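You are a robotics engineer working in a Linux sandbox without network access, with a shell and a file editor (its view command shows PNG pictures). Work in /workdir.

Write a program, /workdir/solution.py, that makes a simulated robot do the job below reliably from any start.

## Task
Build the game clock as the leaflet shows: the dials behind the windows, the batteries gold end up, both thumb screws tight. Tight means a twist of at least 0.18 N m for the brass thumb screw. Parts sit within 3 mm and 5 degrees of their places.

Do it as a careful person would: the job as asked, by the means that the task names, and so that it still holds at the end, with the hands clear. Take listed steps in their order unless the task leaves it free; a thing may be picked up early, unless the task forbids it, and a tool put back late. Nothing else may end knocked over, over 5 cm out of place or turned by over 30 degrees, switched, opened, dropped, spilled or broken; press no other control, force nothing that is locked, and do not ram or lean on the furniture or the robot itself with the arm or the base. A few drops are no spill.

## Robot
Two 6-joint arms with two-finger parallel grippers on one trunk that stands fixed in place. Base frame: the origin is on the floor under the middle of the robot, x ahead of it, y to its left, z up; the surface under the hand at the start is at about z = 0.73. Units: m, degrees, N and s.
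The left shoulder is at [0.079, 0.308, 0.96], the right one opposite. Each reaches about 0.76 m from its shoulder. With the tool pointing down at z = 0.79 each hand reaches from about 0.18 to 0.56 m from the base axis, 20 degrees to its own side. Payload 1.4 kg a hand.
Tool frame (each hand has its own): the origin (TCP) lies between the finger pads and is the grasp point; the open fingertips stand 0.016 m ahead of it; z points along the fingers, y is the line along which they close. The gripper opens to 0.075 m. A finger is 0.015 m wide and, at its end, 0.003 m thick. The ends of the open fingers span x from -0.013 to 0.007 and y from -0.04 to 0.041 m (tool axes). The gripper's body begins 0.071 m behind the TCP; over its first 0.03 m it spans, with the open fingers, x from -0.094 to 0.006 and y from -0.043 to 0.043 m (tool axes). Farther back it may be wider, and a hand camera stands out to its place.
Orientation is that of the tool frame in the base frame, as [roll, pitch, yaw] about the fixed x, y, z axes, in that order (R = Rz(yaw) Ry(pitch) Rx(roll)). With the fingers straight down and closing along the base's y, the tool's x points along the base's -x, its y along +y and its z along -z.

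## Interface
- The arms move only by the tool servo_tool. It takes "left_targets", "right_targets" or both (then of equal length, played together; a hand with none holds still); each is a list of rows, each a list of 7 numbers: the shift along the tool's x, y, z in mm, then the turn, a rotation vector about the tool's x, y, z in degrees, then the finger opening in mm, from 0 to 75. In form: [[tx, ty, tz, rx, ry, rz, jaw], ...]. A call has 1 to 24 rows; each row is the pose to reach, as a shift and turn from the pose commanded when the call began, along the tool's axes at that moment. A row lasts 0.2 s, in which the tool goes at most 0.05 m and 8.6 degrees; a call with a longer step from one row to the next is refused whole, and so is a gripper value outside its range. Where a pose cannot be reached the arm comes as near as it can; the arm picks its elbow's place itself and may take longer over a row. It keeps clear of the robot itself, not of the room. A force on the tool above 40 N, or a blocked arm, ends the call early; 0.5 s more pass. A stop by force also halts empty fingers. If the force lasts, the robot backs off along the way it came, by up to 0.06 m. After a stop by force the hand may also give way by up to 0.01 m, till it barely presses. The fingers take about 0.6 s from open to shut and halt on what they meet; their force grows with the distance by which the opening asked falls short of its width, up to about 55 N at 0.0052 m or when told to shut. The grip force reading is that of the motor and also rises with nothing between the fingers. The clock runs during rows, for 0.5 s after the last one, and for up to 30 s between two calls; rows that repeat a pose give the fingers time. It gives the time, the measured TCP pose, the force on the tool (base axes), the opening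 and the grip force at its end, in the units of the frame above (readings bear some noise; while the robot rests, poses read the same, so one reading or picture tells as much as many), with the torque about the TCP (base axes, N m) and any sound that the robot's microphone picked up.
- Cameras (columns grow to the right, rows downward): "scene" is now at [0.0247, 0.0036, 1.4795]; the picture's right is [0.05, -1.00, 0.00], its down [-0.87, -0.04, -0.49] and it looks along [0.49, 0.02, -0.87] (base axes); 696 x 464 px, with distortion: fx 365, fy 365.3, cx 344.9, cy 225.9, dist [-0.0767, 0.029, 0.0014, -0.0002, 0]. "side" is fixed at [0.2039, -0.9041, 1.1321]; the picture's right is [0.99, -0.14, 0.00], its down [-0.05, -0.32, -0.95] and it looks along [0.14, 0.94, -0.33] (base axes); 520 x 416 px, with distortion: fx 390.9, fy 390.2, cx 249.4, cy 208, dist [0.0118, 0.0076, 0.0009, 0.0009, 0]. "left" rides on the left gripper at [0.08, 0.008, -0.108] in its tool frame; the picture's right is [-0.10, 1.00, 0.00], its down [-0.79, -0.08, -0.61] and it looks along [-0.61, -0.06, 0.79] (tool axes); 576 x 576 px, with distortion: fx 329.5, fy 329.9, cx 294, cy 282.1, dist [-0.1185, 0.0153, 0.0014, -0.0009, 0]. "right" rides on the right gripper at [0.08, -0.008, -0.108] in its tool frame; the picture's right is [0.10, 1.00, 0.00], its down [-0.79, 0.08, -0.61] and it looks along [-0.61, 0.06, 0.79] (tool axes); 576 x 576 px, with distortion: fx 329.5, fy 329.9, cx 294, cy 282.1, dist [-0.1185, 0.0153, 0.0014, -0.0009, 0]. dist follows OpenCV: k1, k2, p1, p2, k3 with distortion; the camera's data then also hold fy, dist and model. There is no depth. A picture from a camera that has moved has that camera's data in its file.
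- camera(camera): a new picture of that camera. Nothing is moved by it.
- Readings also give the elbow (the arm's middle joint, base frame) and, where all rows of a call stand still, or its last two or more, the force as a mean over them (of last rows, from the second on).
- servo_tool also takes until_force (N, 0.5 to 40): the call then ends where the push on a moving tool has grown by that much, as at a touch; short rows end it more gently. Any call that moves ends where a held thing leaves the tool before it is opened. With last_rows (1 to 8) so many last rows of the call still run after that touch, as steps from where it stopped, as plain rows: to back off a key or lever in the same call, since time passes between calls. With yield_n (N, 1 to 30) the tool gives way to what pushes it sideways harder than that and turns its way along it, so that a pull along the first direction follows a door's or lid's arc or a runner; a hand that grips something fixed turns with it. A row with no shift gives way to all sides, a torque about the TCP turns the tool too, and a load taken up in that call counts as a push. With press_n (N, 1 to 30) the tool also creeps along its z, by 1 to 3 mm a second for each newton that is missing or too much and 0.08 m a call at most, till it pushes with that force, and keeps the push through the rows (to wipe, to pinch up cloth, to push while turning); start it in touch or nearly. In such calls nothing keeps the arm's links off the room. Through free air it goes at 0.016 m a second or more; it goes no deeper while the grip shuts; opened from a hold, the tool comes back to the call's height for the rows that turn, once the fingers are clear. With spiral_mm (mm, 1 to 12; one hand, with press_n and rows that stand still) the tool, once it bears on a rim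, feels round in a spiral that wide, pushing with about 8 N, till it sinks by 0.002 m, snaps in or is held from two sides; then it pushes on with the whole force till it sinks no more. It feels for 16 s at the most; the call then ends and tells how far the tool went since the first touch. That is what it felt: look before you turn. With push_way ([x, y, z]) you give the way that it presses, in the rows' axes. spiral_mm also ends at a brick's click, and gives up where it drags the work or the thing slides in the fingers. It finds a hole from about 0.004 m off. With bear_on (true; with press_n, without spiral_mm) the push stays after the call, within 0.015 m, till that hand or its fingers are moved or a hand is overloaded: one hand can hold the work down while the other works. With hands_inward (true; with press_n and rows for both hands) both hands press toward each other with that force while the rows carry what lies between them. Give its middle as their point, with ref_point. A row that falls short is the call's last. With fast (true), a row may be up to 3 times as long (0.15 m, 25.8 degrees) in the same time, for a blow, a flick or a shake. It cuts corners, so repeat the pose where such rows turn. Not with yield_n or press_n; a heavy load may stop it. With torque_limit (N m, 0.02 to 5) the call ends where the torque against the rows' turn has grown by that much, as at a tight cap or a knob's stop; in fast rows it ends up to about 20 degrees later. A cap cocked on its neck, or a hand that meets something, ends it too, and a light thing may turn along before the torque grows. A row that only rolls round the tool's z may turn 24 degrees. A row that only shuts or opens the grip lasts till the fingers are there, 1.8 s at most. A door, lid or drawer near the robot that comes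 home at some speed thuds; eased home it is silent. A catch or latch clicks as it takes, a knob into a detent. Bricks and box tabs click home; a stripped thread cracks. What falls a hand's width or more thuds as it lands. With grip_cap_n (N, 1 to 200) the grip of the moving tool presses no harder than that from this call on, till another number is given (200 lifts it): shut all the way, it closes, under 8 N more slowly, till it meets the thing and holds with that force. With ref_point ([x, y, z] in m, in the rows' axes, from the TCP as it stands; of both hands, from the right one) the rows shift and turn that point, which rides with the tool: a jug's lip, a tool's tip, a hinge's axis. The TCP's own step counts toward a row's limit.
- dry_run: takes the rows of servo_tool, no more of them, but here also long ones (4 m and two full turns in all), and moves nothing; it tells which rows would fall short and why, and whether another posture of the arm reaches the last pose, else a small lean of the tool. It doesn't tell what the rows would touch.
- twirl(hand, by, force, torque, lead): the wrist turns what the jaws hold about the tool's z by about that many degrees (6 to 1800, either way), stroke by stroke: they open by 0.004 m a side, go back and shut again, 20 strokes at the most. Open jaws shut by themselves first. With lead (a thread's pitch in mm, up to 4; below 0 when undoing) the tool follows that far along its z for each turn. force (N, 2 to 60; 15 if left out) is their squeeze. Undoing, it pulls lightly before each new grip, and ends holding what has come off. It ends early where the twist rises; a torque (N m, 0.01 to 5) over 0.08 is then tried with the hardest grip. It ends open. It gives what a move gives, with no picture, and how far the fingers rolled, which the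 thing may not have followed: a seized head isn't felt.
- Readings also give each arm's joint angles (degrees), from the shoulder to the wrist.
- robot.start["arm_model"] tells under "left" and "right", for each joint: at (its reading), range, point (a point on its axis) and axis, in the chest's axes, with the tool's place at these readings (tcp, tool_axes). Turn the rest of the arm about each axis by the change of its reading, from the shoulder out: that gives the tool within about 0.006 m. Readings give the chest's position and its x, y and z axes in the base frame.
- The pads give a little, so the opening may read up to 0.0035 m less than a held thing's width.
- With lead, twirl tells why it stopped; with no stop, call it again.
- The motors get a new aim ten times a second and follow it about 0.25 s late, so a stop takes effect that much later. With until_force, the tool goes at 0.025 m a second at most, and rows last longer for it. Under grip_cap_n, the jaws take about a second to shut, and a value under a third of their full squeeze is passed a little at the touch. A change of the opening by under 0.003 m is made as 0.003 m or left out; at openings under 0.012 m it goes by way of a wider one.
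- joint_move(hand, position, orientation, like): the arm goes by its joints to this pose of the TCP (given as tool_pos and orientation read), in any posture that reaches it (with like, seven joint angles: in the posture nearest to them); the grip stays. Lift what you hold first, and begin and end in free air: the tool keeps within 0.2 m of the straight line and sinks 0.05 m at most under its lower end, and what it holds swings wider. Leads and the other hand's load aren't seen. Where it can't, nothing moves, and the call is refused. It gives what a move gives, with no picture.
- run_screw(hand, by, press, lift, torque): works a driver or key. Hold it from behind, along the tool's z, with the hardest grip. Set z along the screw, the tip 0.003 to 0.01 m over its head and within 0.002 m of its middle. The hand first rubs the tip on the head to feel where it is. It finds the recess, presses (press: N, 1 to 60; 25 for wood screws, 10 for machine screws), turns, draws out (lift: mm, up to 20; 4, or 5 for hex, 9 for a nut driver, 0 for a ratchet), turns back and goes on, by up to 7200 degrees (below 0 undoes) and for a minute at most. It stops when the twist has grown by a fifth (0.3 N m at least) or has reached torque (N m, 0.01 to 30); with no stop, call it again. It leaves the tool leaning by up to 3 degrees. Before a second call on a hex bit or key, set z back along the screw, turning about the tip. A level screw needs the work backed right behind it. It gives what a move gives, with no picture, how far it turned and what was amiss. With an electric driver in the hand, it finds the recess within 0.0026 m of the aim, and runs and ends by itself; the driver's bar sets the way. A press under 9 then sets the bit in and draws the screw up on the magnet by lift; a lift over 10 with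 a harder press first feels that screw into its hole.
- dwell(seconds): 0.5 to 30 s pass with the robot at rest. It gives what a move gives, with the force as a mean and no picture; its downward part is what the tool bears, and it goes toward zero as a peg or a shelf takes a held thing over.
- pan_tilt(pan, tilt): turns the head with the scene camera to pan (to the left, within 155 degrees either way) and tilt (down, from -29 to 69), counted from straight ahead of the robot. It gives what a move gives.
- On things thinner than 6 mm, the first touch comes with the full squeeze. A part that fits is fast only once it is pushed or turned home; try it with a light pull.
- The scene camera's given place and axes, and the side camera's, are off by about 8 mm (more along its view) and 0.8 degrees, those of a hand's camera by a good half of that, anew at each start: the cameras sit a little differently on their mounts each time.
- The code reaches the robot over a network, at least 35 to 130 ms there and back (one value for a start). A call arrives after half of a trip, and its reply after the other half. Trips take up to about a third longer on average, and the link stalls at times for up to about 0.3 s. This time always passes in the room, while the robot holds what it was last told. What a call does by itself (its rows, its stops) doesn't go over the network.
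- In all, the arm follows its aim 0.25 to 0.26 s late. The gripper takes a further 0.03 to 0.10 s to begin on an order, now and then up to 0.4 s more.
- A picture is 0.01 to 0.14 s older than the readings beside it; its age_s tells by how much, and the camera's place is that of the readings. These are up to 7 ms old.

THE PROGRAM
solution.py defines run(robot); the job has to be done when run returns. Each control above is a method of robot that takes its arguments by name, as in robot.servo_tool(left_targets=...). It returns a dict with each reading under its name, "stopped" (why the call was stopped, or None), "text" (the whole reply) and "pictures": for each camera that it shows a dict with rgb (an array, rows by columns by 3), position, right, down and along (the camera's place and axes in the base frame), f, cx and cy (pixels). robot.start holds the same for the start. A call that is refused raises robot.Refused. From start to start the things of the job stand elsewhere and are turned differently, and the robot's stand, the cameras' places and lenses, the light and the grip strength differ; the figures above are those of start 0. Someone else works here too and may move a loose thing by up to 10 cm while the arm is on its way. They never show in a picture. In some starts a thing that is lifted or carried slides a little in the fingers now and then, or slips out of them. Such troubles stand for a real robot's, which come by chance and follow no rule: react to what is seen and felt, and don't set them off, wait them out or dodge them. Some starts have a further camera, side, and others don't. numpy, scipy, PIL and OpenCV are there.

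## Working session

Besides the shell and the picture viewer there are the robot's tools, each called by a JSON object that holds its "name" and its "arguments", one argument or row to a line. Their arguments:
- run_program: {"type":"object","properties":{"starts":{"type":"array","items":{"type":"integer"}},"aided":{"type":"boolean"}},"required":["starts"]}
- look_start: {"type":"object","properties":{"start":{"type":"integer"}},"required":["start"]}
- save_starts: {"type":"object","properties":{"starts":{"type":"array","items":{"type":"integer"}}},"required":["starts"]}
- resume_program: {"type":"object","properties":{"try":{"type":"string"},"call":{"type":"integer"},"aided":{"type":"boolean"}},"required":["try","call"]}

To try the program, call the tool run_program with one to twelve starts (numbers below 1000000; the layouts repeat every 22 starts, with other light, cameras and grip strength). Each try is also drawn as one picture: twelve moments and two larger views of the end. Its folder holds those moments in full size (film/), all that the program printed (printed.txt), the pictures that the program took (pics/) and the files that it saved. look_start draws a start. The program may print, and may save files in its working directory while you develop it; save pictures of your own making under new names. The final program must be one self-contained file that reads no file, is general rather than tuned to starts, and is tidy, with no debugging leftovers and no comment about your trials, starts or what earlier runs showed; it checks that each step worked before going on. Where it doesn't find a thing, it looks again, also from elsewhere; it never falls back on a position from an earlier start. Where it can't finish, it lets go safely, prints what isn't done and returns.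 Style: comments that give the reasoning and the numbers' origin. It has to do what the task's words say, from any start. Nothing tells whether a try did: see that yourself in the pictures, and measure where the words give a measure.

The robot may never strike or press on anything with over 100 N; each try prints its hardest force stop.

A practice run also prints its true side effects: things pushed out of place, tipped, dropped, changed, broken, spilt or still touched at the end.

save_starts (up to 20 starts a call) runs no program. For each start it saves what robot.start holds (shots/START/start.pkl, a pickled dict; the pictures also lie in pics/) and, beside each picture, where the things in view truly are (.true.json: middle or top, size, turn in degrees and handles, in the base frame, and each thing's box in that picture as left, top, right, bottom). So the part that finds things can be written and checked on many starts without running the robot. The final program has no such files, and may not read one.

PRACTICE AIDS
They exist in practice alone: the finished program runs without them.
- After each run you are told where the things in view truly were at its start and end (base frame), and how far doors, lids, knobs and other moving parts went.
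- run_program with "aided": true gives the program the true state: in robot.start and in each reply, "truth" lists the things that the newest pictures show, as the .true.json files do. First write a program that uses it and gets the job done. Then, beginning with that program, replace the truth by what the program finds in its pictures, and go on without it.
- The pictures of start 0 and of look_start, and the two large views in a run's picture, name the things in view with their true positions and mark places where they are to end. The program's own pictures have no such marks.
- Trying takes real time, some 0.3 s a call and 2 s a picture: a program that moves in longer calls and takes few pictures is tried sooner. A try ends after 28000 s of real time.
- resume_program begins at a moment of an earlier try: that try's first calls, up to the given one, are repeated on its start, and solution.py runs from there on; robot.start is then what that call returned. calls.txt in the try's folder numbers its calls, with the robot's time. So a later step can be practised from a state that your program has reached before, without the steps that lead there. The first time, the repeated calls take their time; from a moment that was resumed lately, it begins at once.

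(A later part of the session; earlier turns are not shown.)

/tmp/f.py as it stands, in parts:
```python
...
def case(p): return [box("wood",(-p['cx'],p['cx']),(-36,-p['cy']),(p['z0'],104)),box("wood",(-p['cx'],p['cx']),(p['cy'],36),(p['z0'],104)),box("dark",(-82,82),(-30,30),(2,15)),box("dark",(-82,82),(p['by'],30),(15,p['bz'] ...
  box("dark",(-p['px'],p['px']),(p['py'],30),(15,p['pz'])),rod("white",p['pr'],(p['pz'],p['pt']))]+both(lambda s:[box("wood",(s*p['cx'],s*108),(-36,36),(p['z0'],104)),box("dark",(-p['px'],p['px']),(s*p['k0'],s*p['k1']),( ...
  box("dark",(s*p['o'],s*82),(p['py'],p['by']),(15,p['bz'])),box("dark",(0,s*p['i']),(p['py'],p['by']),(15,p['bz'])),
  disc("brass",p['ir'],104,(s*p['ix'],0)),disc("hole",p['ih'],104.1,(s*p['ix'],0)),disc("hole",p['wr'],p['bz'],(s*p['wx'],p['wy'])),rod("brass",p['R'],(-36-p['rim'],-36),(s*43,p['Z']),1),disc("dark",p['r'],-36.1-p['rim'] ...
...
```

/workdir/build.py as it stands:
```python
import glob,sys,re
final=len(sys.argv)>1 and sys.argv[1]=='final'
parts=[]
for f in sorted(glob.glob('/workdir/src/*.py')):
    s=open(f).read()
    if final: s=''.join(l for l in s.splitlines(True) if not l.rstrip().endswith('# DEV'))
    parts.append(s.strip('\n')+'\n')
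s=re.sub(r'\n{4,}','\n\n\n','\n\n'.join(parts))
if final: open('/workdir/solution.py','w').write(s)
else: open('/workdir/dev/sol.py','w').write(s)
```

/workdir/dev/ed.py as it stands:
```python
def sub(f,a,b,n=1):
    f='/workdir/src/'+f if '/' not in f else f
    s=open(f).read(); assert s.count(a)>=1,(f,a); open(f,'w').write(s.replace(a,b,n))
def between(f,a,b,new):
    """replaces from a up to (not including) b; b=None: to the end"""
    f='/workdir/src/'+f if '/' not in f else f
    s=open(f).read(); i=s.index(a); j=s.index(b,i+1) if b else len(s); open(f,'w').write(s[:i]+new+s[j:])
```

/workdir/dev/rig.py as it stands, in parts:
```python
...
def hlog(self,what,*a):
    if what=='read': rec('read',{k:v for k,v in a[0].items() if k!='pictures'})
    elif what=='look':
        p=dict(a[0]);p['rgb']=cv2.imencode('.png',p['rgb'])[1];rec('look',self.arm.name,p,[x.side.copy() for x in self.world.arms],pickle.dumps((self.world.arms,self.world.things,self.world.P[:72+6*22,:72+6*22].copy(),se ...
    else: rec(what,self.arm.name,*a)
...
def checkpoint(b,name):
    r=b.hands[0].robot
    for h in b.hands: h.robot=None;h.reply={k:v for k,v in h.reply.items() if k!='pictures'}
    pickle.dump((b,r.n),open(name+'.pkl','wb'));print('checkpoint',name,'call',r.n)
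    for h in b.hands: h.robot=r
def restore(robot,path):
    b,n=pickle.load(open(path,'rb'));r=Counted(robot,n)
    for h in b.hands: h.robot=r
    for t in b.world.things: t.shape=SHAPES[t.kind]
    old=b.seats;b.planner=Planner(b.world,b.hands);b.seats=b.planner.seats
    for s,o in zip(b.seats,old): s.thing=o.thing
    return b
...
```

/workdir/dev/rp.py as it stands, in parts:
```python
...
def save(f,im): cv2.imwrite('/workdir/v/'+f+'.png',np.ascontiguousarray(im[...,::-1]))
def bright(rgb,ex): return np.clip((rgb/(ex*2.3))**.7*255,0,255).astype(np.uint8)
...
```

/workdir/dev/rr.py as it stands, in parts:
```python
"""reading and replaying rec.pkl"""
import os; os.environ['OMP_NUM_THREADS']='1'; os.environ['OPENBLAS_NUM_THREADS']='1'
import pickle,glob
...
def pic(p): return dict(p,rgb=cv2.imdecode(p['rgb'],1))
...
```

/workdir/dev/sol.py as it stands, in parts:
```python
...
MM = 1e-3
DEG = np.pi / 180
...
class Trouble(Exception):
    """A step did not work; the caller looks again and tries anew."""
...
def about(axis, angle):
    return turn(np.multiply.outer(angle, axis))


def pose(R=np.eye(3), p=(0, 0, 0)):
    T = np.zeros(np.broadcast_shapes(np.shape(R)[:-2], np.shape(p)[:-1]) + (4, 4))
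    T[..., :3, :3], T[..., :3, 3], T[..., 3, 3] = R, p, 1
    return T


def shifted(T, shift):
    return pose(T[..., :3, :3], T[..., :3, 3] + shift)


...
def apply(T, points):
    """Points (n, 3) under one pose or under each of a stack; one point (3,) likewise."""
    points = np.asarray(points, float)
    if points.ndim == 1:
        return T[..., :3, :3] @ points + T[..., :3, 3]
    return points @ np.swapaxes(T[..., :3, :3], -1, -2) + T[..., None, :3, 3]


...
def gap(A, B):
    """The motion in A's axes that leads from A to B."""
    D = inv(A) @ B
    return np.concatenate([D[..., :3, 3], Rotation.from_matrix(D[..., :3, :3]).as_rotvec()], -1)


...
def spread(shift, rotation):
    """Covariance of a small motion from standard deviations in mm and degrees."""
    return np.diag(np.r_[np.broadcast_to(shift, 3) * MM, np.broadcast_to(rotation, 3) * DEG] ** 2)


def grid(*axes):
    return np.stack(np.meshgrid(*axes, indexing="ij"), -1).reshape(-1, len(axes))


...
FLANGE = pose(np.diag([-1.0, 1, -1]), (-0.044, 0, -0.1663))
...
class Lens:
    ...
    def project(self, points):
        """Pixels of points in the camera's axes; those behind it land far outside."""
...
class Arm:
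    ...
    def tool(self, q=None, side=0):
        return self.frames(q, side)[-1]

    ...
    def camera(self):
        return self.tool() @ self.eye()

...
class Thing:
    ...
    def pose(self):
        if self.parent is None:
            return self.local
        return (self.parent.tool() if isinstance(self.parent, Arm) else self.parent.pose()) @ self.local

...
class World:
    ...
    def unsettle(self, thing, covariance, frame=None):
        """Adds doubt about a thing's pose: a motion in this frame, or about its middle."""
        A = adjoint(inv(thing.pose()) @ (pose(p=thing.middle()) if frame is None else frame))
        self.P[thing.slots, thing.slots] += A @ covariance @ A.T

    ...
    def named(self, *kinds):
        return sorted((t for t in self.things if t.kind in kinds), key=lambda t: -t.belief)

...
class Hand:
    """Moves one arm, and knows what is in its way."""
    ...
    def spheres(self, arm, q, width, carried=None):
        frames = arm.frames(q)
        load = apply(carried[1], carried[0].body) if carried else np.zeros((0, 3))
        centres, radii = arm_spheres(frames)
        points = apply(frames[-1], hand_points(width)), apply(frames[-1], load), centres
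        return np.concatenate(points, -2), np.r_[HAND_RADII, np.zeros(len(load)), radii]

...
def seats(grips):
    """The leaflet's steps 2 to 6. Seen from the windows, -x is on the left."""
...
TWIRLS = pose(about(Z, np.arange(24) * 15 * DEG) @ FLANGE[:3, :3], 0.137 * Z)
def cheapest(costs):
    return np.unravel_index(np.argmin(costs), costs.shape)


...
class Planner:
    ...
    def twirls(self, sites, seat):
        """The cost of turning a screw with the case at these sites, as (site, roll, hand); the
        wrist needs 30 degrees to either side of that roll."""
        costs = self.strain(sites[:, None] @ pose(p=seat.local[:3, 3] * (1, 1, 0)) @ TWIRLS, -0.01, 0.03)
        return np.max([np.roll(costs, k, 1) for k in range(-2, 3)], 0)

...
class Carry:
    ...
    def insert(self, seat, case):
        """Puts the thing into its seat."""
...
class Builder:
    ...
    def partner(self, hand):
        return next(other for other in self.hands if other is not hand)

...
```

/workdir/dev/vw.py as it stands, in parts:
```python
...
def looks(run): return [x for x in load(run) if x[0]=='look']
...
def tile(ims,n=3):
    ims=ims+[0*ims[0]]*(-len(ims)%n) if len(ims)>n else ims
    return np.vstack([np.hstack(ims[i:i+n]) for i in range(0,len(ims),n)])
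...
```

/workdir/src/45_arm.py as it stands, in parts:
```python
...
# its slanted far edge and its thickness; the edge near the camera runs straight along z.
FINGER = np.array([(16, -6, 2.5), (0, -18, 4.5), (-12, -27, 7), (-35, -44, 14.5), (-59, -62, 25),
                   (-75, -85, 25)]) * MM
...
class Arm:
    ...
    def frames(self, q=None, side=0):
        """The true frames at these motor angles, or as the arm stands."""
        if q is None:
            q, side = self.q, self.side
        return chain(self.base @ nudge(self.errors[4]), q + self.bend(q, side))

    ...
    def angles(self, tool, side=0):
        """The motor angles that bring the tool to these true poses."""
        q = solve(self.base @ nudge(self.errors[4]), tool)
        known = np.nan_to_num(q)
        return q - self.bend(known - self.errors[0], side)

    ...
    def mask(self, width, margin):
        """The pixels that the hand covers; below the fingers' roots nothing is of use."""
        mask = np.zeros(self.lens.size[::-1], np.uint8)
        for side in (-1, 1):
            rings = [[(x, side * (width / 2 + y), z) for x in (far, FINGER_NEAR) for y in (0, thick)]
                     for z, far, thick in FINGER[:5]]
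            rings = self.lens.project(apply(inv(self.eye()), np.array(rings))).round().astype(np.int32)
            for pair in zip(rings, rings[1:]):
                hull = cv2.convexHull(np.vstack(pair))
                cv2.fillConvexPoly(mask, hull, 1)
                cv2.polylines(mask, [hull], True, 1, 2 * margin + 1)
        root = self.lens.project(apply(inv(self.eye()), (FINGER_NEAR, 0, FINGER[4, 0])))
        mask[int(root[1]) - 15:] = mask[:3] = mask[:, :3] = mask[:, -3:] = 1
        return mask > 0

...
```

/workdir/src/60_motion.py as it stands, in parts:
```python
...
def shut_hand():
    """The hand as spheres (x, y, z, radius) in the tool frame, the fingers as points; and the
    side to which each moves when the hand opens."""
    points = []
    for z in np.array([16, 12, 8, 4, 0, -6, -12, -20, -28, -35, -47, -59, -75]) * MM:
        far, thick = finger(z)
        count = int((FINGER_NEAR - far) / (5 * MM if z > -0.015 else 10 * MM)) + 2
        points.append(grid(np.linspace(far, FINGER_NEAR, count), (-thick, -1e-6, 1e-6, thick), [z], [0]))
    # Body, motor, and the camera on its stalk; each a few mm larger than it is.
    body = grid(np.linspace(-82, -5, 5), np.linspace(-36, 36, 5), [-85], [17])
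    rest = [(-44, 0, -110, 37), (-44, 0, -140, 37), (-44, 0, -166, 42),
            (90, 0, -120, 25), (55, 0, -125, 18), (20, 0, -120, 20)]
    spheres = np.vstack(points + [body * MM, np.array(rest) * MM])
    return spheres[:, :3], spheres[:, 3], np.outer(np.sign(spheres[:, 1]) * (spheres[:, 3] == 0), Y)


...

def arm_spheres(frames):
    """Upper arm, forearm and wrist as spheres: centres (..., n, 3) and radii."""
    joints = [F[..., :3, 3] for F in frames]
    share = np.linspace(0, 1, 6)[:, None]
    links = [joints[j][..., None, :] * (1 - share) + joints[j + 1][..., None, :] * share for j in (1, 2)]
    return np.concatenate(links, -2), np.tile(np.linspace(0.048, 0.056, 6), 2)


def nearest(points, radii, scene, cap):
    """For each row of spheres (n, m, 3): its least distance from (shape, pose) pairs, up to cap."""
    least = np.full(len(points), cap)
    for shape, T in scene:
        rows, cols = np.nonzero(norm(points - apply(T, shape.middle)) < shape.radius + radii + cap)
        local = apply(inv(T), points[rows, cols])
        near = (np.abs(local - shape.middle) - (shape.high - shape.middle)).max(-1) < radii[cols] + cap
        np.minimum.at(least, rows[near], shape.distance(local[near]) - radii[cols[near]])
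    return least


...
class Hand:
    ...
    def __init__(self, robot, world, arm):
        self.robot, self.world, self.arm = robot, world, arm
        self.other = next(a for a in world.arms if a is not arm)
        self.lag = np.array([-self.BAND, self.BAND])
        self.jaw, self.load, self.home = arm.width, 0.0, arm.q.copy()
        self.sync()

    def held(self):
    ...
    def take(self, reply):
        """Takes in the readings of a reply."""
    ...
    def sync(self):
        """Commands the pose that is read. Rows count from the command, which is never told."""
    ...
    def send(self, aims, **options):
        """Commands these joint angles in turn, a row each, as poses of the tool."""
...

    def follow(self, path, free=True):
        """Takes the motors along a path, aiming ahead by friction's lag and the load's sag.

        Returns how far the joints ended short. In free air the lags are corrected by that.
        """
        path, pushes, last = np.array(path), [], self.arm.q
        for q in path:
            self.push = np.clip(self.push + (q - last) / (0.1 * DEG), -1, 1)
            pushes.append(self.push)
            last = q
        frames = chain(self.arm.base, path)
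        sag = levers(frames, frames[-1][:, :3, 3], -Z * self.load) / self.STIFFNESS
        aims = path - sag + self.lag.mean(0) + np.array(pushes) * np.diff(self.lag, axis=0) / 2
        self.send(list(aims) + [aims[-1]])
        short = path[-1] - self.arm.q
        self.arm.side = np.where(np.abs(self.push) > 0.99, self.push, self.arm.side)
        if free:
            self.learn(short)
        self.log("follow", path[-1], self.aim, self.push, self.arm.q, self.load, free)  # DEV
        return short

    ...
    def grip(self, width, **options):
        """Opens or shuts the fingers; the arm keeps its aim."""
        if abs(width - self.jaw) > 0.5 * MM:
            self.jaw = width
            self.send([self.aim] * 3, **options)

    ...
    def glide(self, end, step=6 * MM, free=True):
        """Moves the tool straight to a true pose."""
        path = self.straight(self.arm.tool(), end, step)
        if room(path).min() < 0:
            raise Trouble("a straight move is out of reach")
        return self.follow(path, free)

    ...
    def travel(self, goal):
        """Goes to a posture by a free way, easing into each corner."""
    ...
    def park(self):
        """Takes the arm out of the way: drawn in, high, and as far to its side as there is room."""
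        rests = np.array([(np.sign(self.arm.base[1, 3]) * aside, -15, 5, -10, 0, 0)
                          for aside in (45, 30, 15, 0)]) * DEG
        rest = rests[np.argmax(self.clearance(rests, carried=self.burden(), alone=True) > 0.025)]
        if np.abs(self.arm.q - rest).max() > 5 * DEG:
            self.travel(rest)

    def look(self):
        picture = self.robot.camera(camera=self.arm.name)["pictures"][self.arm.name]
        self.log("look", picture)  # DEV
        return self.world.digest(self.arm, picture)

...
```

```bash
cd /workdir/dev; cat > t32.py <<'E'
import sys; sys.path.insert(0,'/workdir/dev')
from vw import *
ims=[]
for x in looks('024_start0'):
    arms=pickle.loads(x[4])[0];o,a=arms;p=pic(x[2]);k=1.6
    im=cv2.resize(bright(p['rgb'],a.exposure),None,fx=k,fy=k,interpolation=cv2.INTER_CUBIC)
    pts,rad=Hand.spheres(None,o,o.q,o.width)
    P=apply(inv(a.camera()),pts);uv=a.lens.project(P)
    for u,r,z in zip(uv,rad,P[:,2]): cv2.circle(im,tuple((u*k).astype(int)),max(1,int(r*330/z*k)),(255,0,0))
    ims.append(im[:700,150:800])
save('a',np.hstack(ims))
E
python t32.py
```

```text
(no output)
```

View /workdir/v/a.png

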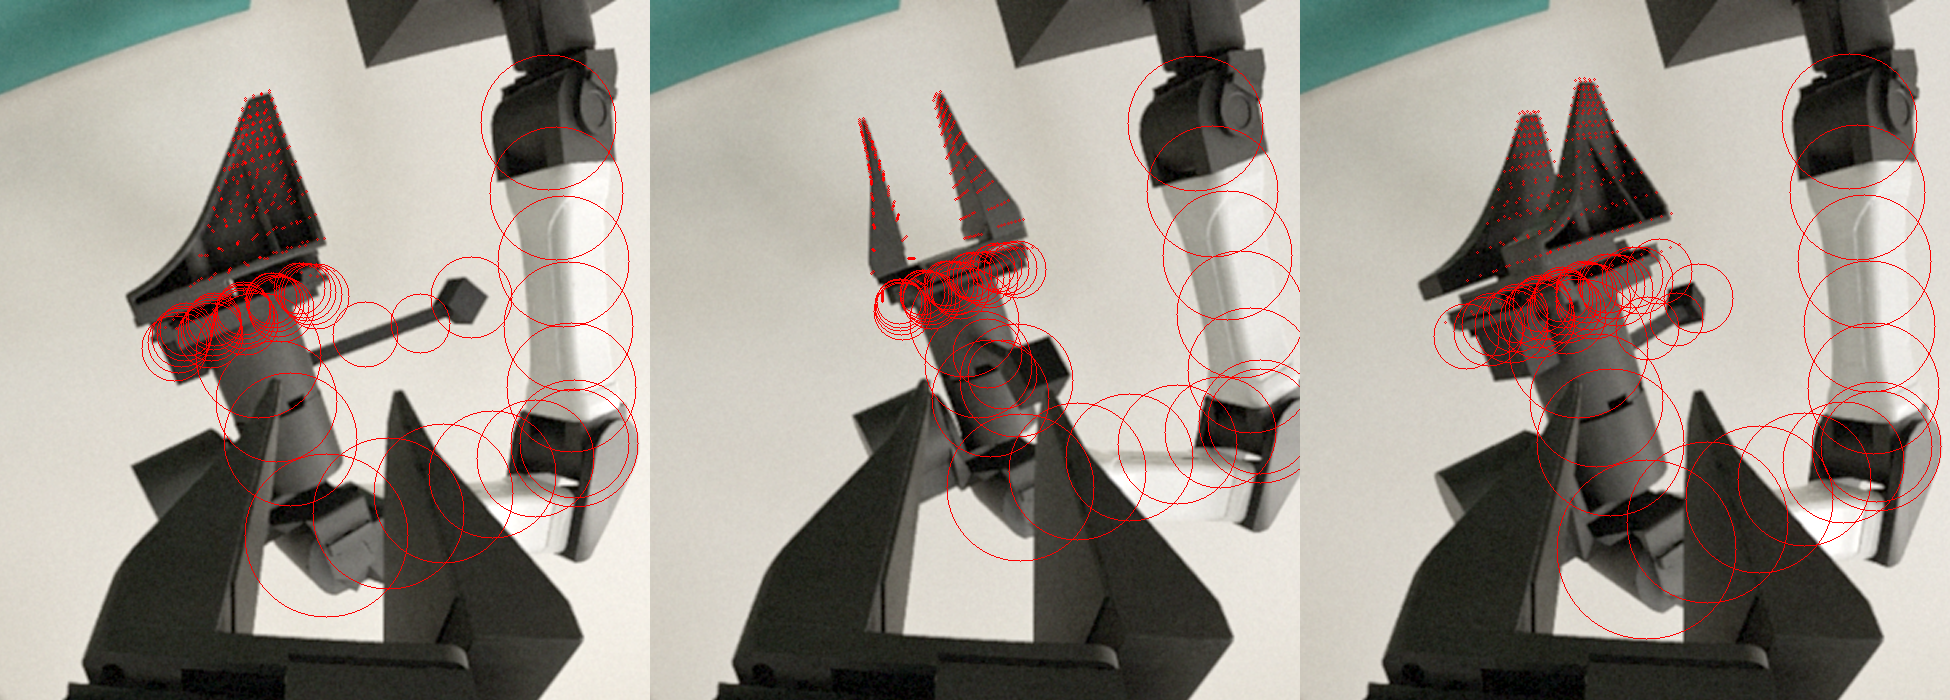

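```bash
cd /workdir/dev; cat > t33.py <<'E'
from vw import *
x=looks('024_start0')[0]
arms=pickle.loads(x[4])[0];o,a=arms;p=pic(x[2])
T=inv(a.camera())@o.tool();print(inv(T)[:3,3])
ims=[]
for y in (-.02,0):
  xs=np.arange(-170,110,.3);zs=np.arange(-260,30,.3);P=grid(zs,xs)[:,::-1]*MM
  uv=a.lens.project(apply(T,np.c_[P[:,0],0*P[:,0]+y*np.sign(-inv(T)[1,3]),P[:,1]])).reshape(len(zs),len(xs),2).astype(np.float32)
  im=cv2.remap(bright(p['rgb'],a.exposure*.7),uv,None,cv2.INTER_CUBIC)
  for v in range(-160,110,20): u=int((v+170)/.3);im[:,u]=(255,0,0);cv2.putText(im,str(v),(u,12),0,.4,(0,0,255))
  for v in range(-240,30,20): u=int((v+260)/.3);im[u]=(255,0,0);cv2.putText(im,str(v),(0,u),0,.4,(0,0,255))
  ims.append(im)
save('a',np.hstack(ims));print(o.q/DEG)
E
python t33.py
```

```text
[-0.04 -0.31 -0.05]
[-17.93   7.25  17.77 -25.8   -0.8   17.53]
```

View /workdir/v/a.png

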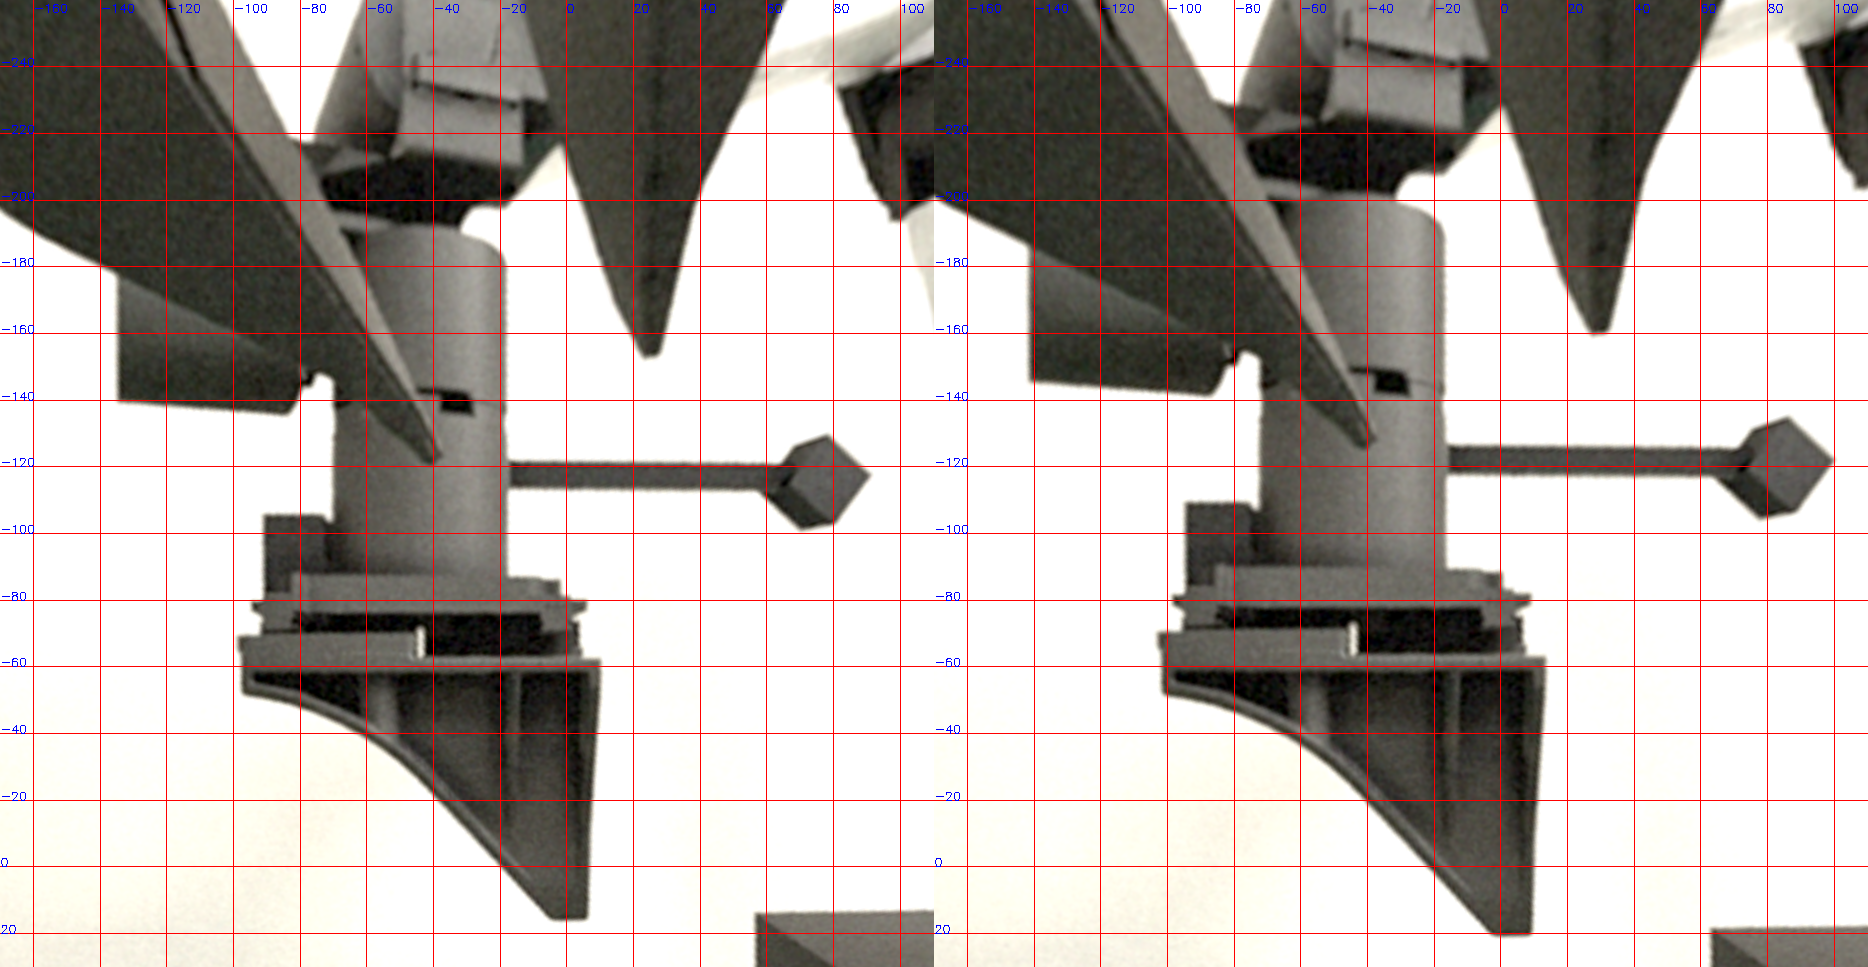

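```bash
cd /workdir; python - <<'E'
import sys; sys.path.insert(0,'dev')
from ed import *
between('45_arm.py','FINGER = np.array','FINGER_NEAR','''FINGER = np.array([(16, -6, 2.5), (0, -19, 4.5), (-12, -30, 7), (-35, -53, 14.5), (-46, -72, 19),
                   (-52, -94, 22), (-59, -94, 25)]) * MM
''')
sub('45_arm.py','for z, far, thick in FINGER[:5]]','for z, far, thick in FINGER]')
sub('45_arm.py','FINGER[4, 0]','FINGER[-1, 0]')
sub('60_motion.py','-28, -35, -47, -59, -75]','-28, -35, -46, -52, -62]')
sub('60_motion.py','''    rest = [(-44, 0, -110, 37), (-44, 0, -140, 37), (-44, 0, -166, 42),
''','''    rest = [(-44, 0, -110, 37), (-44, 0, -140, 37), (-44, 0, -166, 42), (-85, 0, -100, 17),
''')
between('60_motion.py','def arm_spheres','def nearest','''def arm_spheres(frames):
    """The motor that stands out from the wrist, then upper arm and forearm, as spheres:
    centres (..., n, 3) and radii."""
    joints = [F[..., :3, 3] for F in frames]
    share = np.linspace(0, 1, 6)[:, None]
    links = [joints[j][..., None, :] * (1 - share) + joints[j + 1][..., None, :] * share for j in (1, 2)]
    centres = np.concatenate([apply(frames[4], [(0.072, 0, 0)])] + links, -2)
    return centres, np.r_[0.042, np.tile(np.linspace(0.048, 0.056, 6), 2)]


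''')
E
python build.py
cat > solution.py <<'E'
import os; os.environ['OMP_NUM_THREADS']='1'; os.environ['OPENBLAS_NUM_THREADS']='1'
import sys; sys.path.insert(0,'/workdir/dev')
from rig import *
U=np.repeat((MM,DEG),3)
def run(robot):
    b=restore(robot,'/workdir/runs/022_start0/seat10.pkl')
    b.case=case=b.world.named('case')[0]
    for seat in b.seats[-2:][::-1]:
        costs=b.planner.twirls(case.pose()[None],seat)[0];print(costs.T)
        r,h=cheapest(costs);hand=b.hands[h];t=seat.thing
        b.partner(hand).park()
        def aim(z): return shifted(pose(case.pose()[:3,:3],t.pose()[:3,3])@TWIRLS[r],(z-.102+.001)*Z)
        hand.grip(.04)
        hand.travel(hand.arm.angles(aim(.03)));hand.look()
        hand.glide(aim(.012));hand.look()
        hand.glide(aim(0),3*MM)
        print('miss',gap(aim(0),hand.arm.tool())/U, gap(seat.local,t.local)/U)
        for k in range(3):
            rep=hand.robot.twirl(hand=hand.arm.name,by=720,lead=.8,torque=.25)
            print({k:v for k,v in rep.items() if k not in robot.start and k!='pictures'});print([l for l in rep['text'].split('\n') if not l.startswith(('left','right','chest','head')) or l.startswith(hand.arm.name+'_') ])
            hand.take(rep);hand.jaw=hand.arm.width
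            b.world.unsettle(t,spread((.1,.1,3),.3));hand.look()
            print('tool',gap(aim(0),hand.arm.tool())/U,'screw',t.seen==b.world.pictures,gap(seat.local,t.local)/U)
        hand.sync();hand.grip(.04);hand.glide(aim(.03));hand.look()
        break
E
```

```text
(no output)
```

{"name": "resume_program", "arguments": {
  "try": "022_start0",
  "call": 347
}}

```text
start 0: the program crashed; ended at 879 s after 17 calls; force stops 0; side effects: gc lid is still touched; picture: runs/025_start0/film.png
truly, at the start (base frame, m): wooden clock case middle [0.52, -0.025, 0.782], turned -93.0 degrees; clear dial pane middle [0.498, 0.262, 0.778], turned -110.0 degrees; clock movement middle [0.393, 0.336, 0.768], turned -1.0 degrees; blue battery middle [0.491, 0.139, 0.755], turned 164.0 degrees; black clock plunger middle [0.336, 0.451, 0.75], turned -176.0 degrees; clock movement middle [0.55, -0.243, 0.768], turned 63.0 degrees; blue battery middle [0.243, -0.35, 0.755], turned -173.0 degrees; white clock plunger middle [0.35, -0.141, 0.75], turned 53.0 degrees; orange rocker bar middle [0.277, 0.116, 0.734], turned 38.0 degrees; wooden clock top middle [0.661, -0.282, 0.745], turned -98.0 degrees; brass thumb screw middle [0.382, 0.117, 0.739], turned -160.0 degrees; brass thumb screw middle [0.427, -0.243, 0.739], turned -70.0 degrees; small parts holder middle [0.31, -0.33, 0.741], turned -90.0 degrees; small parts holder middle [0.31, 0.27, 0.741], turned -90.0 degrees; rocker rest middle [0.345, -0.03, 0.736], turned -90.0 degrees; pane holder middle [0.498, 0.261, 0.74], turned -110.0 degrees
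truly, at the end (base frame, m): wooden clock case middle [0.448, -0.014, 0.782], turned -73.0 degrees; clear dial pane middle [0.421, -0.023, 0.785], turned 107.0 degrees; clock movement middle [0.425, 0.024, 0.784], turned -73.0 degrees; black clock plunger middle [0.436, 0.027, 0.85], turned 33.0 degrees; clock movement middle [0.45, -0.058, 0.784], turned -73.0 degrees; white clock plunger middle [0.461, -0.056, 0.85], turned 4.0 degrees; wooden clock top middle [0.449, -0.014, 0.843], turned -73.0 degrees; brass thumb screw middle [0.475, -0.105, 0.847], turned -53.0 degrees; brass thumb screw middle [0.421, 0.077, 0.847], turned 70.0 degrees; rocker rest middle [0.345, -0.03, 0.736], turned -90.0 degrees; small parts holder middle [0.31, -0.33, 0.741], turned -90.0 degrees; game clock leaflet middle [0.731, 0.091, 0.863], turned -89.0 degrees; pane holder middle [0.498, 0.262, 0.74], turned -110.0 degrees; small parts holder middle [0.31, 0.27, 0.741], turned -90.0 degrees
  inf  inf  inf  inf]
 [ inf 0.44 0.24 0.37 0.46 0.47 0.47 0.47 0.47 0.47 0.4  0.28 0.2   inf  inf  inf  inf  inf  inf  inf  inf  inf  inf  inf]]
miss [-0.58 -0.03  0.   -0.09 -0.21  0.09] [ 0.33  0.21 -0.31  0.21 -0.96  0.  ]
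{'fingers rolled': 183.0, 'strokes': 5}
['time_s: 817.3', 'right_tool_pos: [0.4752, -0.0984, 0.8626]', 'right_orientation: [177.8, -2.2, 83.5]', 'right_contact_force: [-0.4, 2.1, -0.6]', 'right_ft_torque: [-0.02, -0.02, 0.06]', 'right_width: 0.0229', 'right_grip_force: 10.8', 'right_joint angles: [20.7, 38.3, 0.0, 80.7, 58.0, 89.1, 117.3]', 'right_elbow: [0.2318, -0.235, 1.1669]', 'fingers rolled: 183.0', 'strokes: 5', 'stopped: the arm has no room for the strokes']
tool [  -1.     -0.82    8.33    1.08   -0.65 -156.8 ] screw False [ 0.32  0.22 -0.39  0.2  -0.98  0.  ]
{'fingers rolled': 3.0, 'strokes': 3}
['time_s: 841.5', 'right_tool_pos: [0.4757, -0.0975, 0.8627]', 'right_orientation: [178.3, -2.8, 83.2]', 'right_contact_force: [2.3, 0.7, 0.1]', 'right_ft_torque: [-0.08, -0.02, -0.02]', 'right_width: 0.0231', 'right_grip_force: 11.5', 'right_joint angles: [20.5, 38.6, 0.0, 80.2, 58.4, 88.3, 117.4]', 'right_elbow: [0.233, -0.235, 1.166]', 'fingers rolled: 3.0', 'strokes: 3', 'stopped: the arm has no room for the strokes']
tool [  -1.52   -1.02    8.34    2.     -1.32 -156.46] screw False [ 0.31  0.22 -0.34  0.2  -0.99  0.  ]
{'fingers rolled': 3.0, 'strokes': 3}
['time_s: 876.4', 'right_tool_pos: [0.4751, -0.0987, 0.8631]', 'right_orientation: [178.6, -3.3, 82.8]', 'right_contact_force: [-0.4, 0.6, -0.3]', 'right_ft_torque: [-0.01, -0.07, -0.01]', 'right_width: 0.0229', 'right_grip_force: 12.7', 'right_joint angles: [20.2, 38.4, 0.0, 80.6, 58.1, 87.7, 117.5]', 'right_elbow: [0.2329, -0.2359, 1.1669]', 'fingers rolled: 3.0', 'strokes: 3', 'stopped: the arm has no room for the strokes']
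tool [  -0.81   -0.86    8.28    2.7    -1.4  -156.07] screw False [ 0.31  0.21 -0.29  0.21 -0.99  0.  ]
Traceback (most recent call last):
  File "solution.py", line 24, in run
    hand.sync();hand.grip(.04);hand.glide(aim(.03));hand.look()
                               ~~~~~~~~~~^^^^^^^^^^
  File "/workdir/dev/sol.py", line 1387, in glide
    raise Trouble("a straight move is out of reach")
sol.Trouble: a straight move is out of reach
```

```bash
cd /workdir; cat > solution.py <<'E'
import os; os.environ['OMP_NUM_THREADS']='1'; os.environ['OPENBLAS_NUM_THREADS']='1'
import sys; sys.path.insert(0,'/workdir/dev')
from rig import *
U=np.repeat((MM,DEG),3)
def run(robot):
    b=restore(robot,'/workdir/runs/022_start0/seat10.pkl')
    b.case=case=b.world.named('case')[0]
    seat=b.seats[-1];hand=b.hands[1];t=seat.thing;arm=hand.arm
    b.partner(hand).park()
    def aim(roll,z=0): return shifted(pose(case.pose()[:3,:3],t.pose()[:3,3])@pose(about(Z,roll)@FLANGE[:3,:3]),(.036+z)*Z)
    rolls=np.linspace(180,30,26)*DEG
    hand.grip(.034)
    hand.travel(arm.angles(aim(rolls[0],.03)));hand.look()
    hand.glide(aim(rolls[0],.012));hand.look()
    hand.glide(aim(rolls[0]),3*MM)
    for k in range(24):
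        print(k,'start',gap(aim(rolls[0]),arm.tool())/U,end=' ')
        hand.grip(0,grip_cap_n=25)
        print('w',arm.width,end=' ')
        try: hand.follow(arm.angles(aim(rolls[1:19])),free=False,torque_limit=.25)
        except Trouble as e:
            print(e,hand.last['right_ft_torque'],hand.last['right_contact_force']);checkpoint(b,'tight');break
        print('end',gap(aim(rolls[18]),arm.tool())/U,hand.reply['right_ft_torque'],hand.reply['right_contact_force'])
        hand.grip(.034)
        hand.follow(arm.angles(aim(rolls[17::-1])))
        if k%3==0:
            b.world.unsettle(t,spread((.1,.1,1.5),.3));hand.look()
            print('screw',t.seen==b.world.pictures,gap(seat.local,t.local)/U)
    hand.grip(.034);hand.glide(shifted(arm.tool(),.03*Z));hand.look()
E
python - <<'E'
import sys; sys.path.insert(0,'dev')
from ed import *
sub('60_motion.py','def follow(self, path, free=True):','def follow(self, path, free=True, **options):')
sub('60_motion.py','self.send(list(aims) + [aims[-1]])','self.send(list(aims) + [aims[-1]], **options)')
sub('60_motion.py','''                self.sync()
                raise Trouble(f"the {self.arm.name} arm was stopped''','''                self.last = self.reply  # DEV
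                self.sync()
                raise Trouble(f"the {self.arm.name} arm was stopped''')
E
python build.py
```

```text
(no output)
```

{"name": "resume_program", "arguments": {
  "try": "022_start0",
  "call": 347
}}

```text
start 0: the program ran to its end; ended at 1122 s after 115 calls; force stops 0; side effects: none; picture: runs/026_start0/film.png
truly, at the start (base frame, m): wooden clock case middle [0.52, -0.025, 0.782], turned -93.0 degrees; clear dial pane middle [0.498, 0.262, 0.778], turned -110.0 degrees; clock movement middle [0.393, 0.336, 0.768], turned -1.0 degrees; blue battery middle [0.491, 0.139, 0.755], turned 164.0 degrees; black clock plunger middle [0.336, 0.451, 0.75], turned -176.0 degrees; clock movement middle [0.55, -0.243, 0.768], turned 63.0 degrees; blue battery middle [0.243, -0.35, 0.755], turned -173.0 degrees; white clock plunger middle [0.35, -0.141, 0.75], turned 53.0 degrees; orange rocker bar middle [0.277, 0.116, 0.734], turned 38.0 degrees; wooden clock top middle [0.661, -0.282, 0.745], turned -98.0 degrees; brass thumb screw middle [0.382, 0.117, 0.739], turned -160.0 degrees; brass thumb screw middle [0.427, -0.243, 0.739], turned -70.0 degrees; small parts holder middle [0.31, -0.33, 0.741], turned -90.0 degrees; small parts holder middle [0.31, 0.27, 0.741], turned -90.0 degrees; rocker rest middle [0.345, -0.03, 0.736], turned -90.0 degrees; pane holder middle [0.498, 0.261, 0.74], turned -110.0 degrees
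truly, at the end (base frame, m): wooden clock case middle [0.449, -0.014, 0.782], turned -73.0 degrees; clear dial pane middle [0.422, -0.023, 0.785], turned 107.0 degrees; clock movement middle [0.425, 0.024, 0.784], turned -73.0 degrees; black clock plunger middle [0.437, 0.027, 0.85], turned 32.0 degrees; clock movement middle [0.451, -0.059, 0.784], turned -73.0 degrees; white clock plunger middle [0.461, -0.055, 0.85], turned 3.0 degrees; wooden clock top middle [0.449, -0.014, 0.843], turned -73.0 degrees; brass thumb screw middle [0.476, -0.105, 0.841], turned 102.0 degrees; brass thumb screw middle [0.422, 0.077, 0.847], turned 70.0 degrees; rocker rest middle [0.345, -0.03, 0.736], turned -90.0 degrees; small parts holder middle [0.31, -0.33, 0.741], turned -90.0 degrees; game clock leaflet middle [0.731, 0.091, 0.863], turned -89.0 degrees; small parts holder middle [0.31, 0.27, 0.741], turned -90.0 degrees; pane holder middle [0.498, 0.262, 0.74], turned -110.0 degrees
95  1.36 -0.3   0.13  0.81] w 0.0227 end [ 0.58  0.65  1.12  0.03 -0.21 -0.92] [0.01, -0.13, 0.1] [-2.4, -0.3, -0.9]
8 start [ 2.71  0.41  0.36 -0.06  0.1   0.31] w 0.0224 end [ 0.76  1.03  0.13  0.04 -0.32 -0.83] [-0.18, 0.05, 0.08] [5.3, 3.0, 0.6]
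9 start [ 1.27 -0.23  0.67 -0.05  0.11  0.41] w 0.0224 end [ 1.05  0.62  0.64  0.15 -0.43 -0.53] [-0.04, -0.02, 0.11] [-4.5, -1.0, 0.4]
screw False [ 0.39 -0.1  -0.2   0.29 -1.03  0.  ]
10 start [ 1.04  1.39  0.72 -0.44  0.14  0.64] w 0.0224 end [ 0.17  0.94  0.49  0.12 -0.2  -1.08] [-0.1, 0.0, 0.1] [6.2, 2.5, 0.3]
11 start [ 1.7   0.24 -0.12  0.03 -0.02  0.16] w 0.0224 end [ 0.35  1.11  0.51  0.14 -0.31 -0.59] [-0.13, 0.03, 0.09] [5.0, 3.7, 1.1]
12 start [ 1.32  0.53  0.55 -0.07  0.09  0.26] w 0.0224 end [-0.06  0.94  0.46  0.23 -0.11 -0.79] [-0.03, -0.03, 0.08] [5.3, 3.2, 1.3]
screw False [ 0.39 -0.12 -0.16  0.3  -1.03  0.  ]
13 start [ 0.57  1.28  1.85 -0.14  0.08  0.79] w 0.0227 end [-0.55  0.85  1.36  0.03 -0.39 -0.76] [-0.16, 0.1, 0.08] [4.9, 3.9, 0.9]
14 start [ 0.51 -0.45  0.8   0.02 -0.01  0.2 ] w 0.0224 end [-0.77  1.03  0.67  0.23 -0.6  -0.67] [-0.2, 0.11, 0.1] [8.7, 4.4, 1.3]
15 start [ 1.03 -0.09  1.61  0.12  0.08  0.1 ] w 0.0224 end [-0.29  0.93  1.21  0.24 -0.3  -0.56] [-0.12, 0.1, 0.07] [10.7, 5.3, -0.2]
screw False [ 0.39 -0.13 -0.12  0.29 -1.03  0.  ]
16 start [ 0.7   1.15  0.77 -0.36  0.06  0.72] w 0.0222 end [-0.28  0.72 -0.1   0.21 -0.28 -1.02] [-0.01, 0.01, 0.07] [2.8, 0.8, -0.1]
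17 start [1.72 0.86 0.76 0.01 0.09 0.43] w 0.0222 end [ 0.18  0.99  0.36  0.24 -0.2  -0.53] [-0.09, -0.01, 0.04] [5.0, 3.8, -0.3]
18 start [ 1.73  0.04 -0.27 -0.19 -0.03  0.24] w 0.022 end [ 0.28  0.98 -0.35  0.32 -0.19 -0.93] [-0.07, 0.0, 0.07] [4.6, 2.6, 0.3]
screw False [ 0.39 -0.14 -0.11  0.29 -1.03  0.  ]
19 start [ 0.03  2.12  0.76 -0.09  0.01  0.41] w 0.022 end [-0.69  0.46  0.05  0.11 -0.16 -0.99] [0.0, 0.0, 0.08] [3.7, 1.7, -0.1]
20 start [ 0.71 -0.25  0.87 -0.3   0.08  0.37] w 0.022 end [ 0.47  0.84 -2.53  0.06 -0.45 -1.81] [0.06, -0.09, 0.18] [1.6, 0.8, -0.8]
21 start [ 1.28 -0.08  0.72 -0.1   0.07  0.16] w 0.022 end [ 0.47  0.45 -3.79  0.06 -0.65 -1.61] [0.0, -0.06, 0.18] [-4.4, -0.9, -2.1]
screw False [ 0.39 -0.16 -0.08  0.29 -1.03  0.01]
22 start [ 1.76  1.17  1.27 -0.3   0.11  0.47] w 0.022 end [-0.64  0.61 -3.92 -0.36 -0.82 -1.69] [-0.03, 0.03, 0.16] [6.1, 1.8, 3.2]
23 start [ 1.16  0.05  0.1  -0.1   0.08  0.39] w 0.022 end [-0.47  0.77 -4.07  0.05 -0.74 -1.69] [-0.02, -0.04, 0.19] [4.1, 1.7, 2.8]
```

```bash
cd /workdir; tail -1 runs/026_start0/calls.txt; cat > solution.py <<'E'
import os; os.environ['OMP_NUM_THREADS']='1'; os.environ['OPENBLAS_NUM_THREADS']='1'
import sys; sys.path.insert(0,'/workdir/dev')
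from rig import *
U=np.repeat((MM,DEG),3)
def run(robot):
    b=restore(robot,'/workdir/runs/022_start0/seat10.pkl')
    b.case=case=b.world.named('case')[0]
    seat=b.seats[-1];hand=b.hands[1];t=seat.thing;arm=hand.arm
    for h in b.hands: h.take(robot.start);h.jaw=h.arm.width;h.sync()
    t.local=shifted(t.local,-6.3*MM*Z)
    def aim(roll,z=0): return shifted(pose(case.pose()[:3,:3],t.pose()[:3,3])@pose(about(Z,roll)@FLANGE[:3,:3]),(.035+z)*Z)
    rolls=np.linspace(180,30,26)*DEG
    hand.grip(.034)
    hand.glide(aim(rolls[0],.012));hand.look();print('screw',t.seen==b.world.pictures,gap(seat.local,t.local)/U)
    def rd(): return hand.reply['right_ft_torque'][2],hand.reply['right_contact_force'],hand.reply['right_grip_force'],arm.width,np.round((hand.aim-arm.q)/DEG,2)
    for i in range(1,4): hand.follow(arm.angles(aim(rolls[i*2-1:i*2+1],.012)));print('free',*rd())
    hand.follow(arm.angles(aim(rolls[5::-1],.012)));print('free back',*rd())
    hand.glide(aim(rolls[0]),3*MM)
    print('start',gap(aim(rolls[0]),arm.tool())/U)
    hand.grip(0,grip_cap_n=200);print(*rd());hand.look()
    for i in range(1,12):
        try: hand.follow(arm.angles(aim(np.array([180-3*i])*DEG)),free=False,torque_limit=.4)
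        except Trouble as e:
            print(e,hand.last['right_ft_torque'],hand.last['right_contact_force']);break
        print(3*i,gap(aim((180-3*i)*DEG),arm.tool())/U,*rd(),[l for l in hand.reply['text'].split('\n') if 'sound' in l])
    hand.look()
    hand.grip(.034);hand.glide(shifted(arm.tool(),.03*Z));hand.look()
E
```

```text
462 1122.1 s camera
```

{"name": "resume_program", "arguments": {
  "try": "026_start0",
  "call": 462
}}

```text
start 0: the program ran to its end; ended at 1157 s after 26 calls; force stops 0; side effects: none; picture: runs/027_start0/film.png
truly, at the start (base frame, m): wooden clock case middle [0.52, -0.025, 0.782], turned -93.0 degrees; clear dial pane middle [0.498, 0.262, 0.778], turned -110.0 degrees; clock movement middle [0.393, 0.336, 0.768], turned -1.0 degrees; blue battery middle [0.491, 0.139, 0.755], turned 164.0 degrees; black clock plunger middle [0.336, 0.451, 0.75], turned -176.0 degrees; clock movement middle [0.55, -0.243, 0.768], turned 63.0 degrees; blue battery middle [0.243, -0.35, 0.755], turned -173.0 degrees; white clock plunger middle [0.35, -0.141, 0.75], turned 53.0 degrees; orange rocker bar middle [0.277, 0.116, 0.734], turned 38.0 degrees; wooden clock top middle [0.661, -0.282, 0.745], turned -98.0 degrees; brass thumb screw middle [0.382, 0.117, 0.739], turned -160.0 degrees; brass thumb screw middle [0.427, -0.243, 0.739], turned -70.0 degrees; small parts holder middle [0.31, -0.33, 0.741], turned -90.0 degrees; small parts holder middle [0.31, 0.27, 0.741], turned -90.0 degrees; rocker rest middle [0.345, -0.03, 0.736], turned -90.0 degrees; pane holder middle [0.498, 0.261, 0.74], turned -110.0 degrees
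truly, at the end (base frame, m): wooden clock case middle [0.448, -0.014, 0.782], turned -74.0 degrees; clear dial pane middle [0.421, -0.023, 0.785], turned 106.0 degrees; clock movement middle [0.425, 0.024, 0.784], turned -74.0 degrees; black clock plunger middle [0.437, 0.027, 0.85], turned 32.0 degrees; clock movement middle [0.45, -0.059, 0.784], turned -73.0 degrees; white clock plunger middle [0.46, -0.055, 0.85], turned 3.0 degrees; wooden clock top middle [0.449, -0.014, 0.843], turned -74.0 degrees; brass thumb screw middle [0.475, -0.106, 0.841], turned 91.0 degrees; brass thumb screw middle [0.422, 0.077, 0.847], turned 70.0 degrees; rocker rest middle [0.345, -0.03, 0.736], turned -90.0 degrees; small parts holder middle [0.31, -0.33, 0.741], turned -90.0 degrees; game clock leaflet middle [0.731, 0.091, 0.863], turned -89.0 degrees; small parts holder middle [0.31, 0.27, 0.741], turned -90.0 degrees; pane holder middle [0.498, 0.262, 0.74], turned -110.0 degrees
screw False [ 0.36  0.04 -6.78  0.26 -1.04  0.  ]
free 0.08 [-5.4, -2.1, -0.5] 0.0 0.0341 [-0.28  0.99 -1.19  0.65 -0.07 -0.37]
free 0.05 [0.1, 0.8, 0.7] 0.1 0.0341 [-0.29  1.   -0.69  0.55 -0.17 -0.59]
free 0.04 [-5.0, -2.2, -0.8] 0.1 0.0341 [-0.22  1.02 -0.8   0.51 -0.2  -0.44]
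free back -0.03 [4.1, 1.8, -0.7] 0.1 0.0341 [ 0.36 -1.34  0.79 -0.62 -0.02  0.57]
start [ 0.26 -0.73 -1.01  0.16  0.03  0.04]
-0.06 [5.7, 1.8, -0.8] 55.2 0.0222 [ 0.28 -0.96  0.75 -0.46  0.19  0.16]
3 [-0.15 -0.56  0.58 -0.39  0.23 -1.67] 0.24 [-8.4, -5.7, -0.7] 55.0 0.0222 [-0.17  0.49 -0.41  0.03  0.15 -1.9 ] []
6 [-0.04 -0.59  0.38 -0.23  0.28 -2.1 ] 0.36 [-4.9, -4.1, 1.1] 54.6 0.0222 [-0.2   0.72 -0.78 -0.14  0.3  -2.3 ] []
9 [ 0.02 -0.35  0.41 -0.36  0.33 -2.53] 0.41 [-6.4, -3.3, -0.3] 55.2 0.022 [-0.22  0.69 -0.74  0.14  0.29 -2.71] []
12 [-0.21  0.34  0.   -0.57  0.59 -2.97] 0.39 [-3.9, -3.0, -1.1] 55.0 0.022 [-0.36  0.55 -0.45 -0.33  0.41 -3.02] []
15 [-0.64 -0.37 -0.13 -0.49  0.66 -2.81] 0.44 [3.4, 1.4, 1.0] 55.4 0.0222 [-0.39  0.29  0.05 -1.58  0.47 -2.82] []
18 [-0.7   0.14 -0.07 -0.32  0.5  -3.12] 0.37 [-5.4, -4.9, -0.2] 55.3 0.0222 [-0.42  0.16 -0.67 -1.05  0.39 -3.12] []
21 [-1.37  0.08 -0.09 -0.2   0.57 -2.75] 0.34 [-5.5, -2.2, -0.1] 55.5 0.0222 [-0.5   0.52 -0.35 -1.15  0.48 -2.65] []
24 [-1.83  0.11 -0.08 -0.02  0.3  -2.95] 0.43 [-3.9, -1.7, 1.0] 55.0 0.0222 [-0.52  0.82 -0.83 -0.67  0.35 -2.85] []
27 [-1.88  0.43 -0.28 -0.22  0.41 -3.57] 0.4 [-4.3, -3.1, 0.4] 55.2 0.0222 [-0.57  0.66 -0.52 -0.01  0.3  -3.42] []
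30 [-2.57  0.07 -0.45 -0.19  0.36 -3.09] 0.46 [-5.7, -3.3, 0.0] 54.5 0.0222 [-0.56  0.34  0.11 -1.08  0.26 -2.95] []
33 [-2.79  0.22 -0.69  0.08  0.07 -3.59] 0.45 [-3.1, -1.2, 0.0] 55.0 0.022 [-0.61  0.27 -0.56 -0.58  0.23 -3.4 ] []
```

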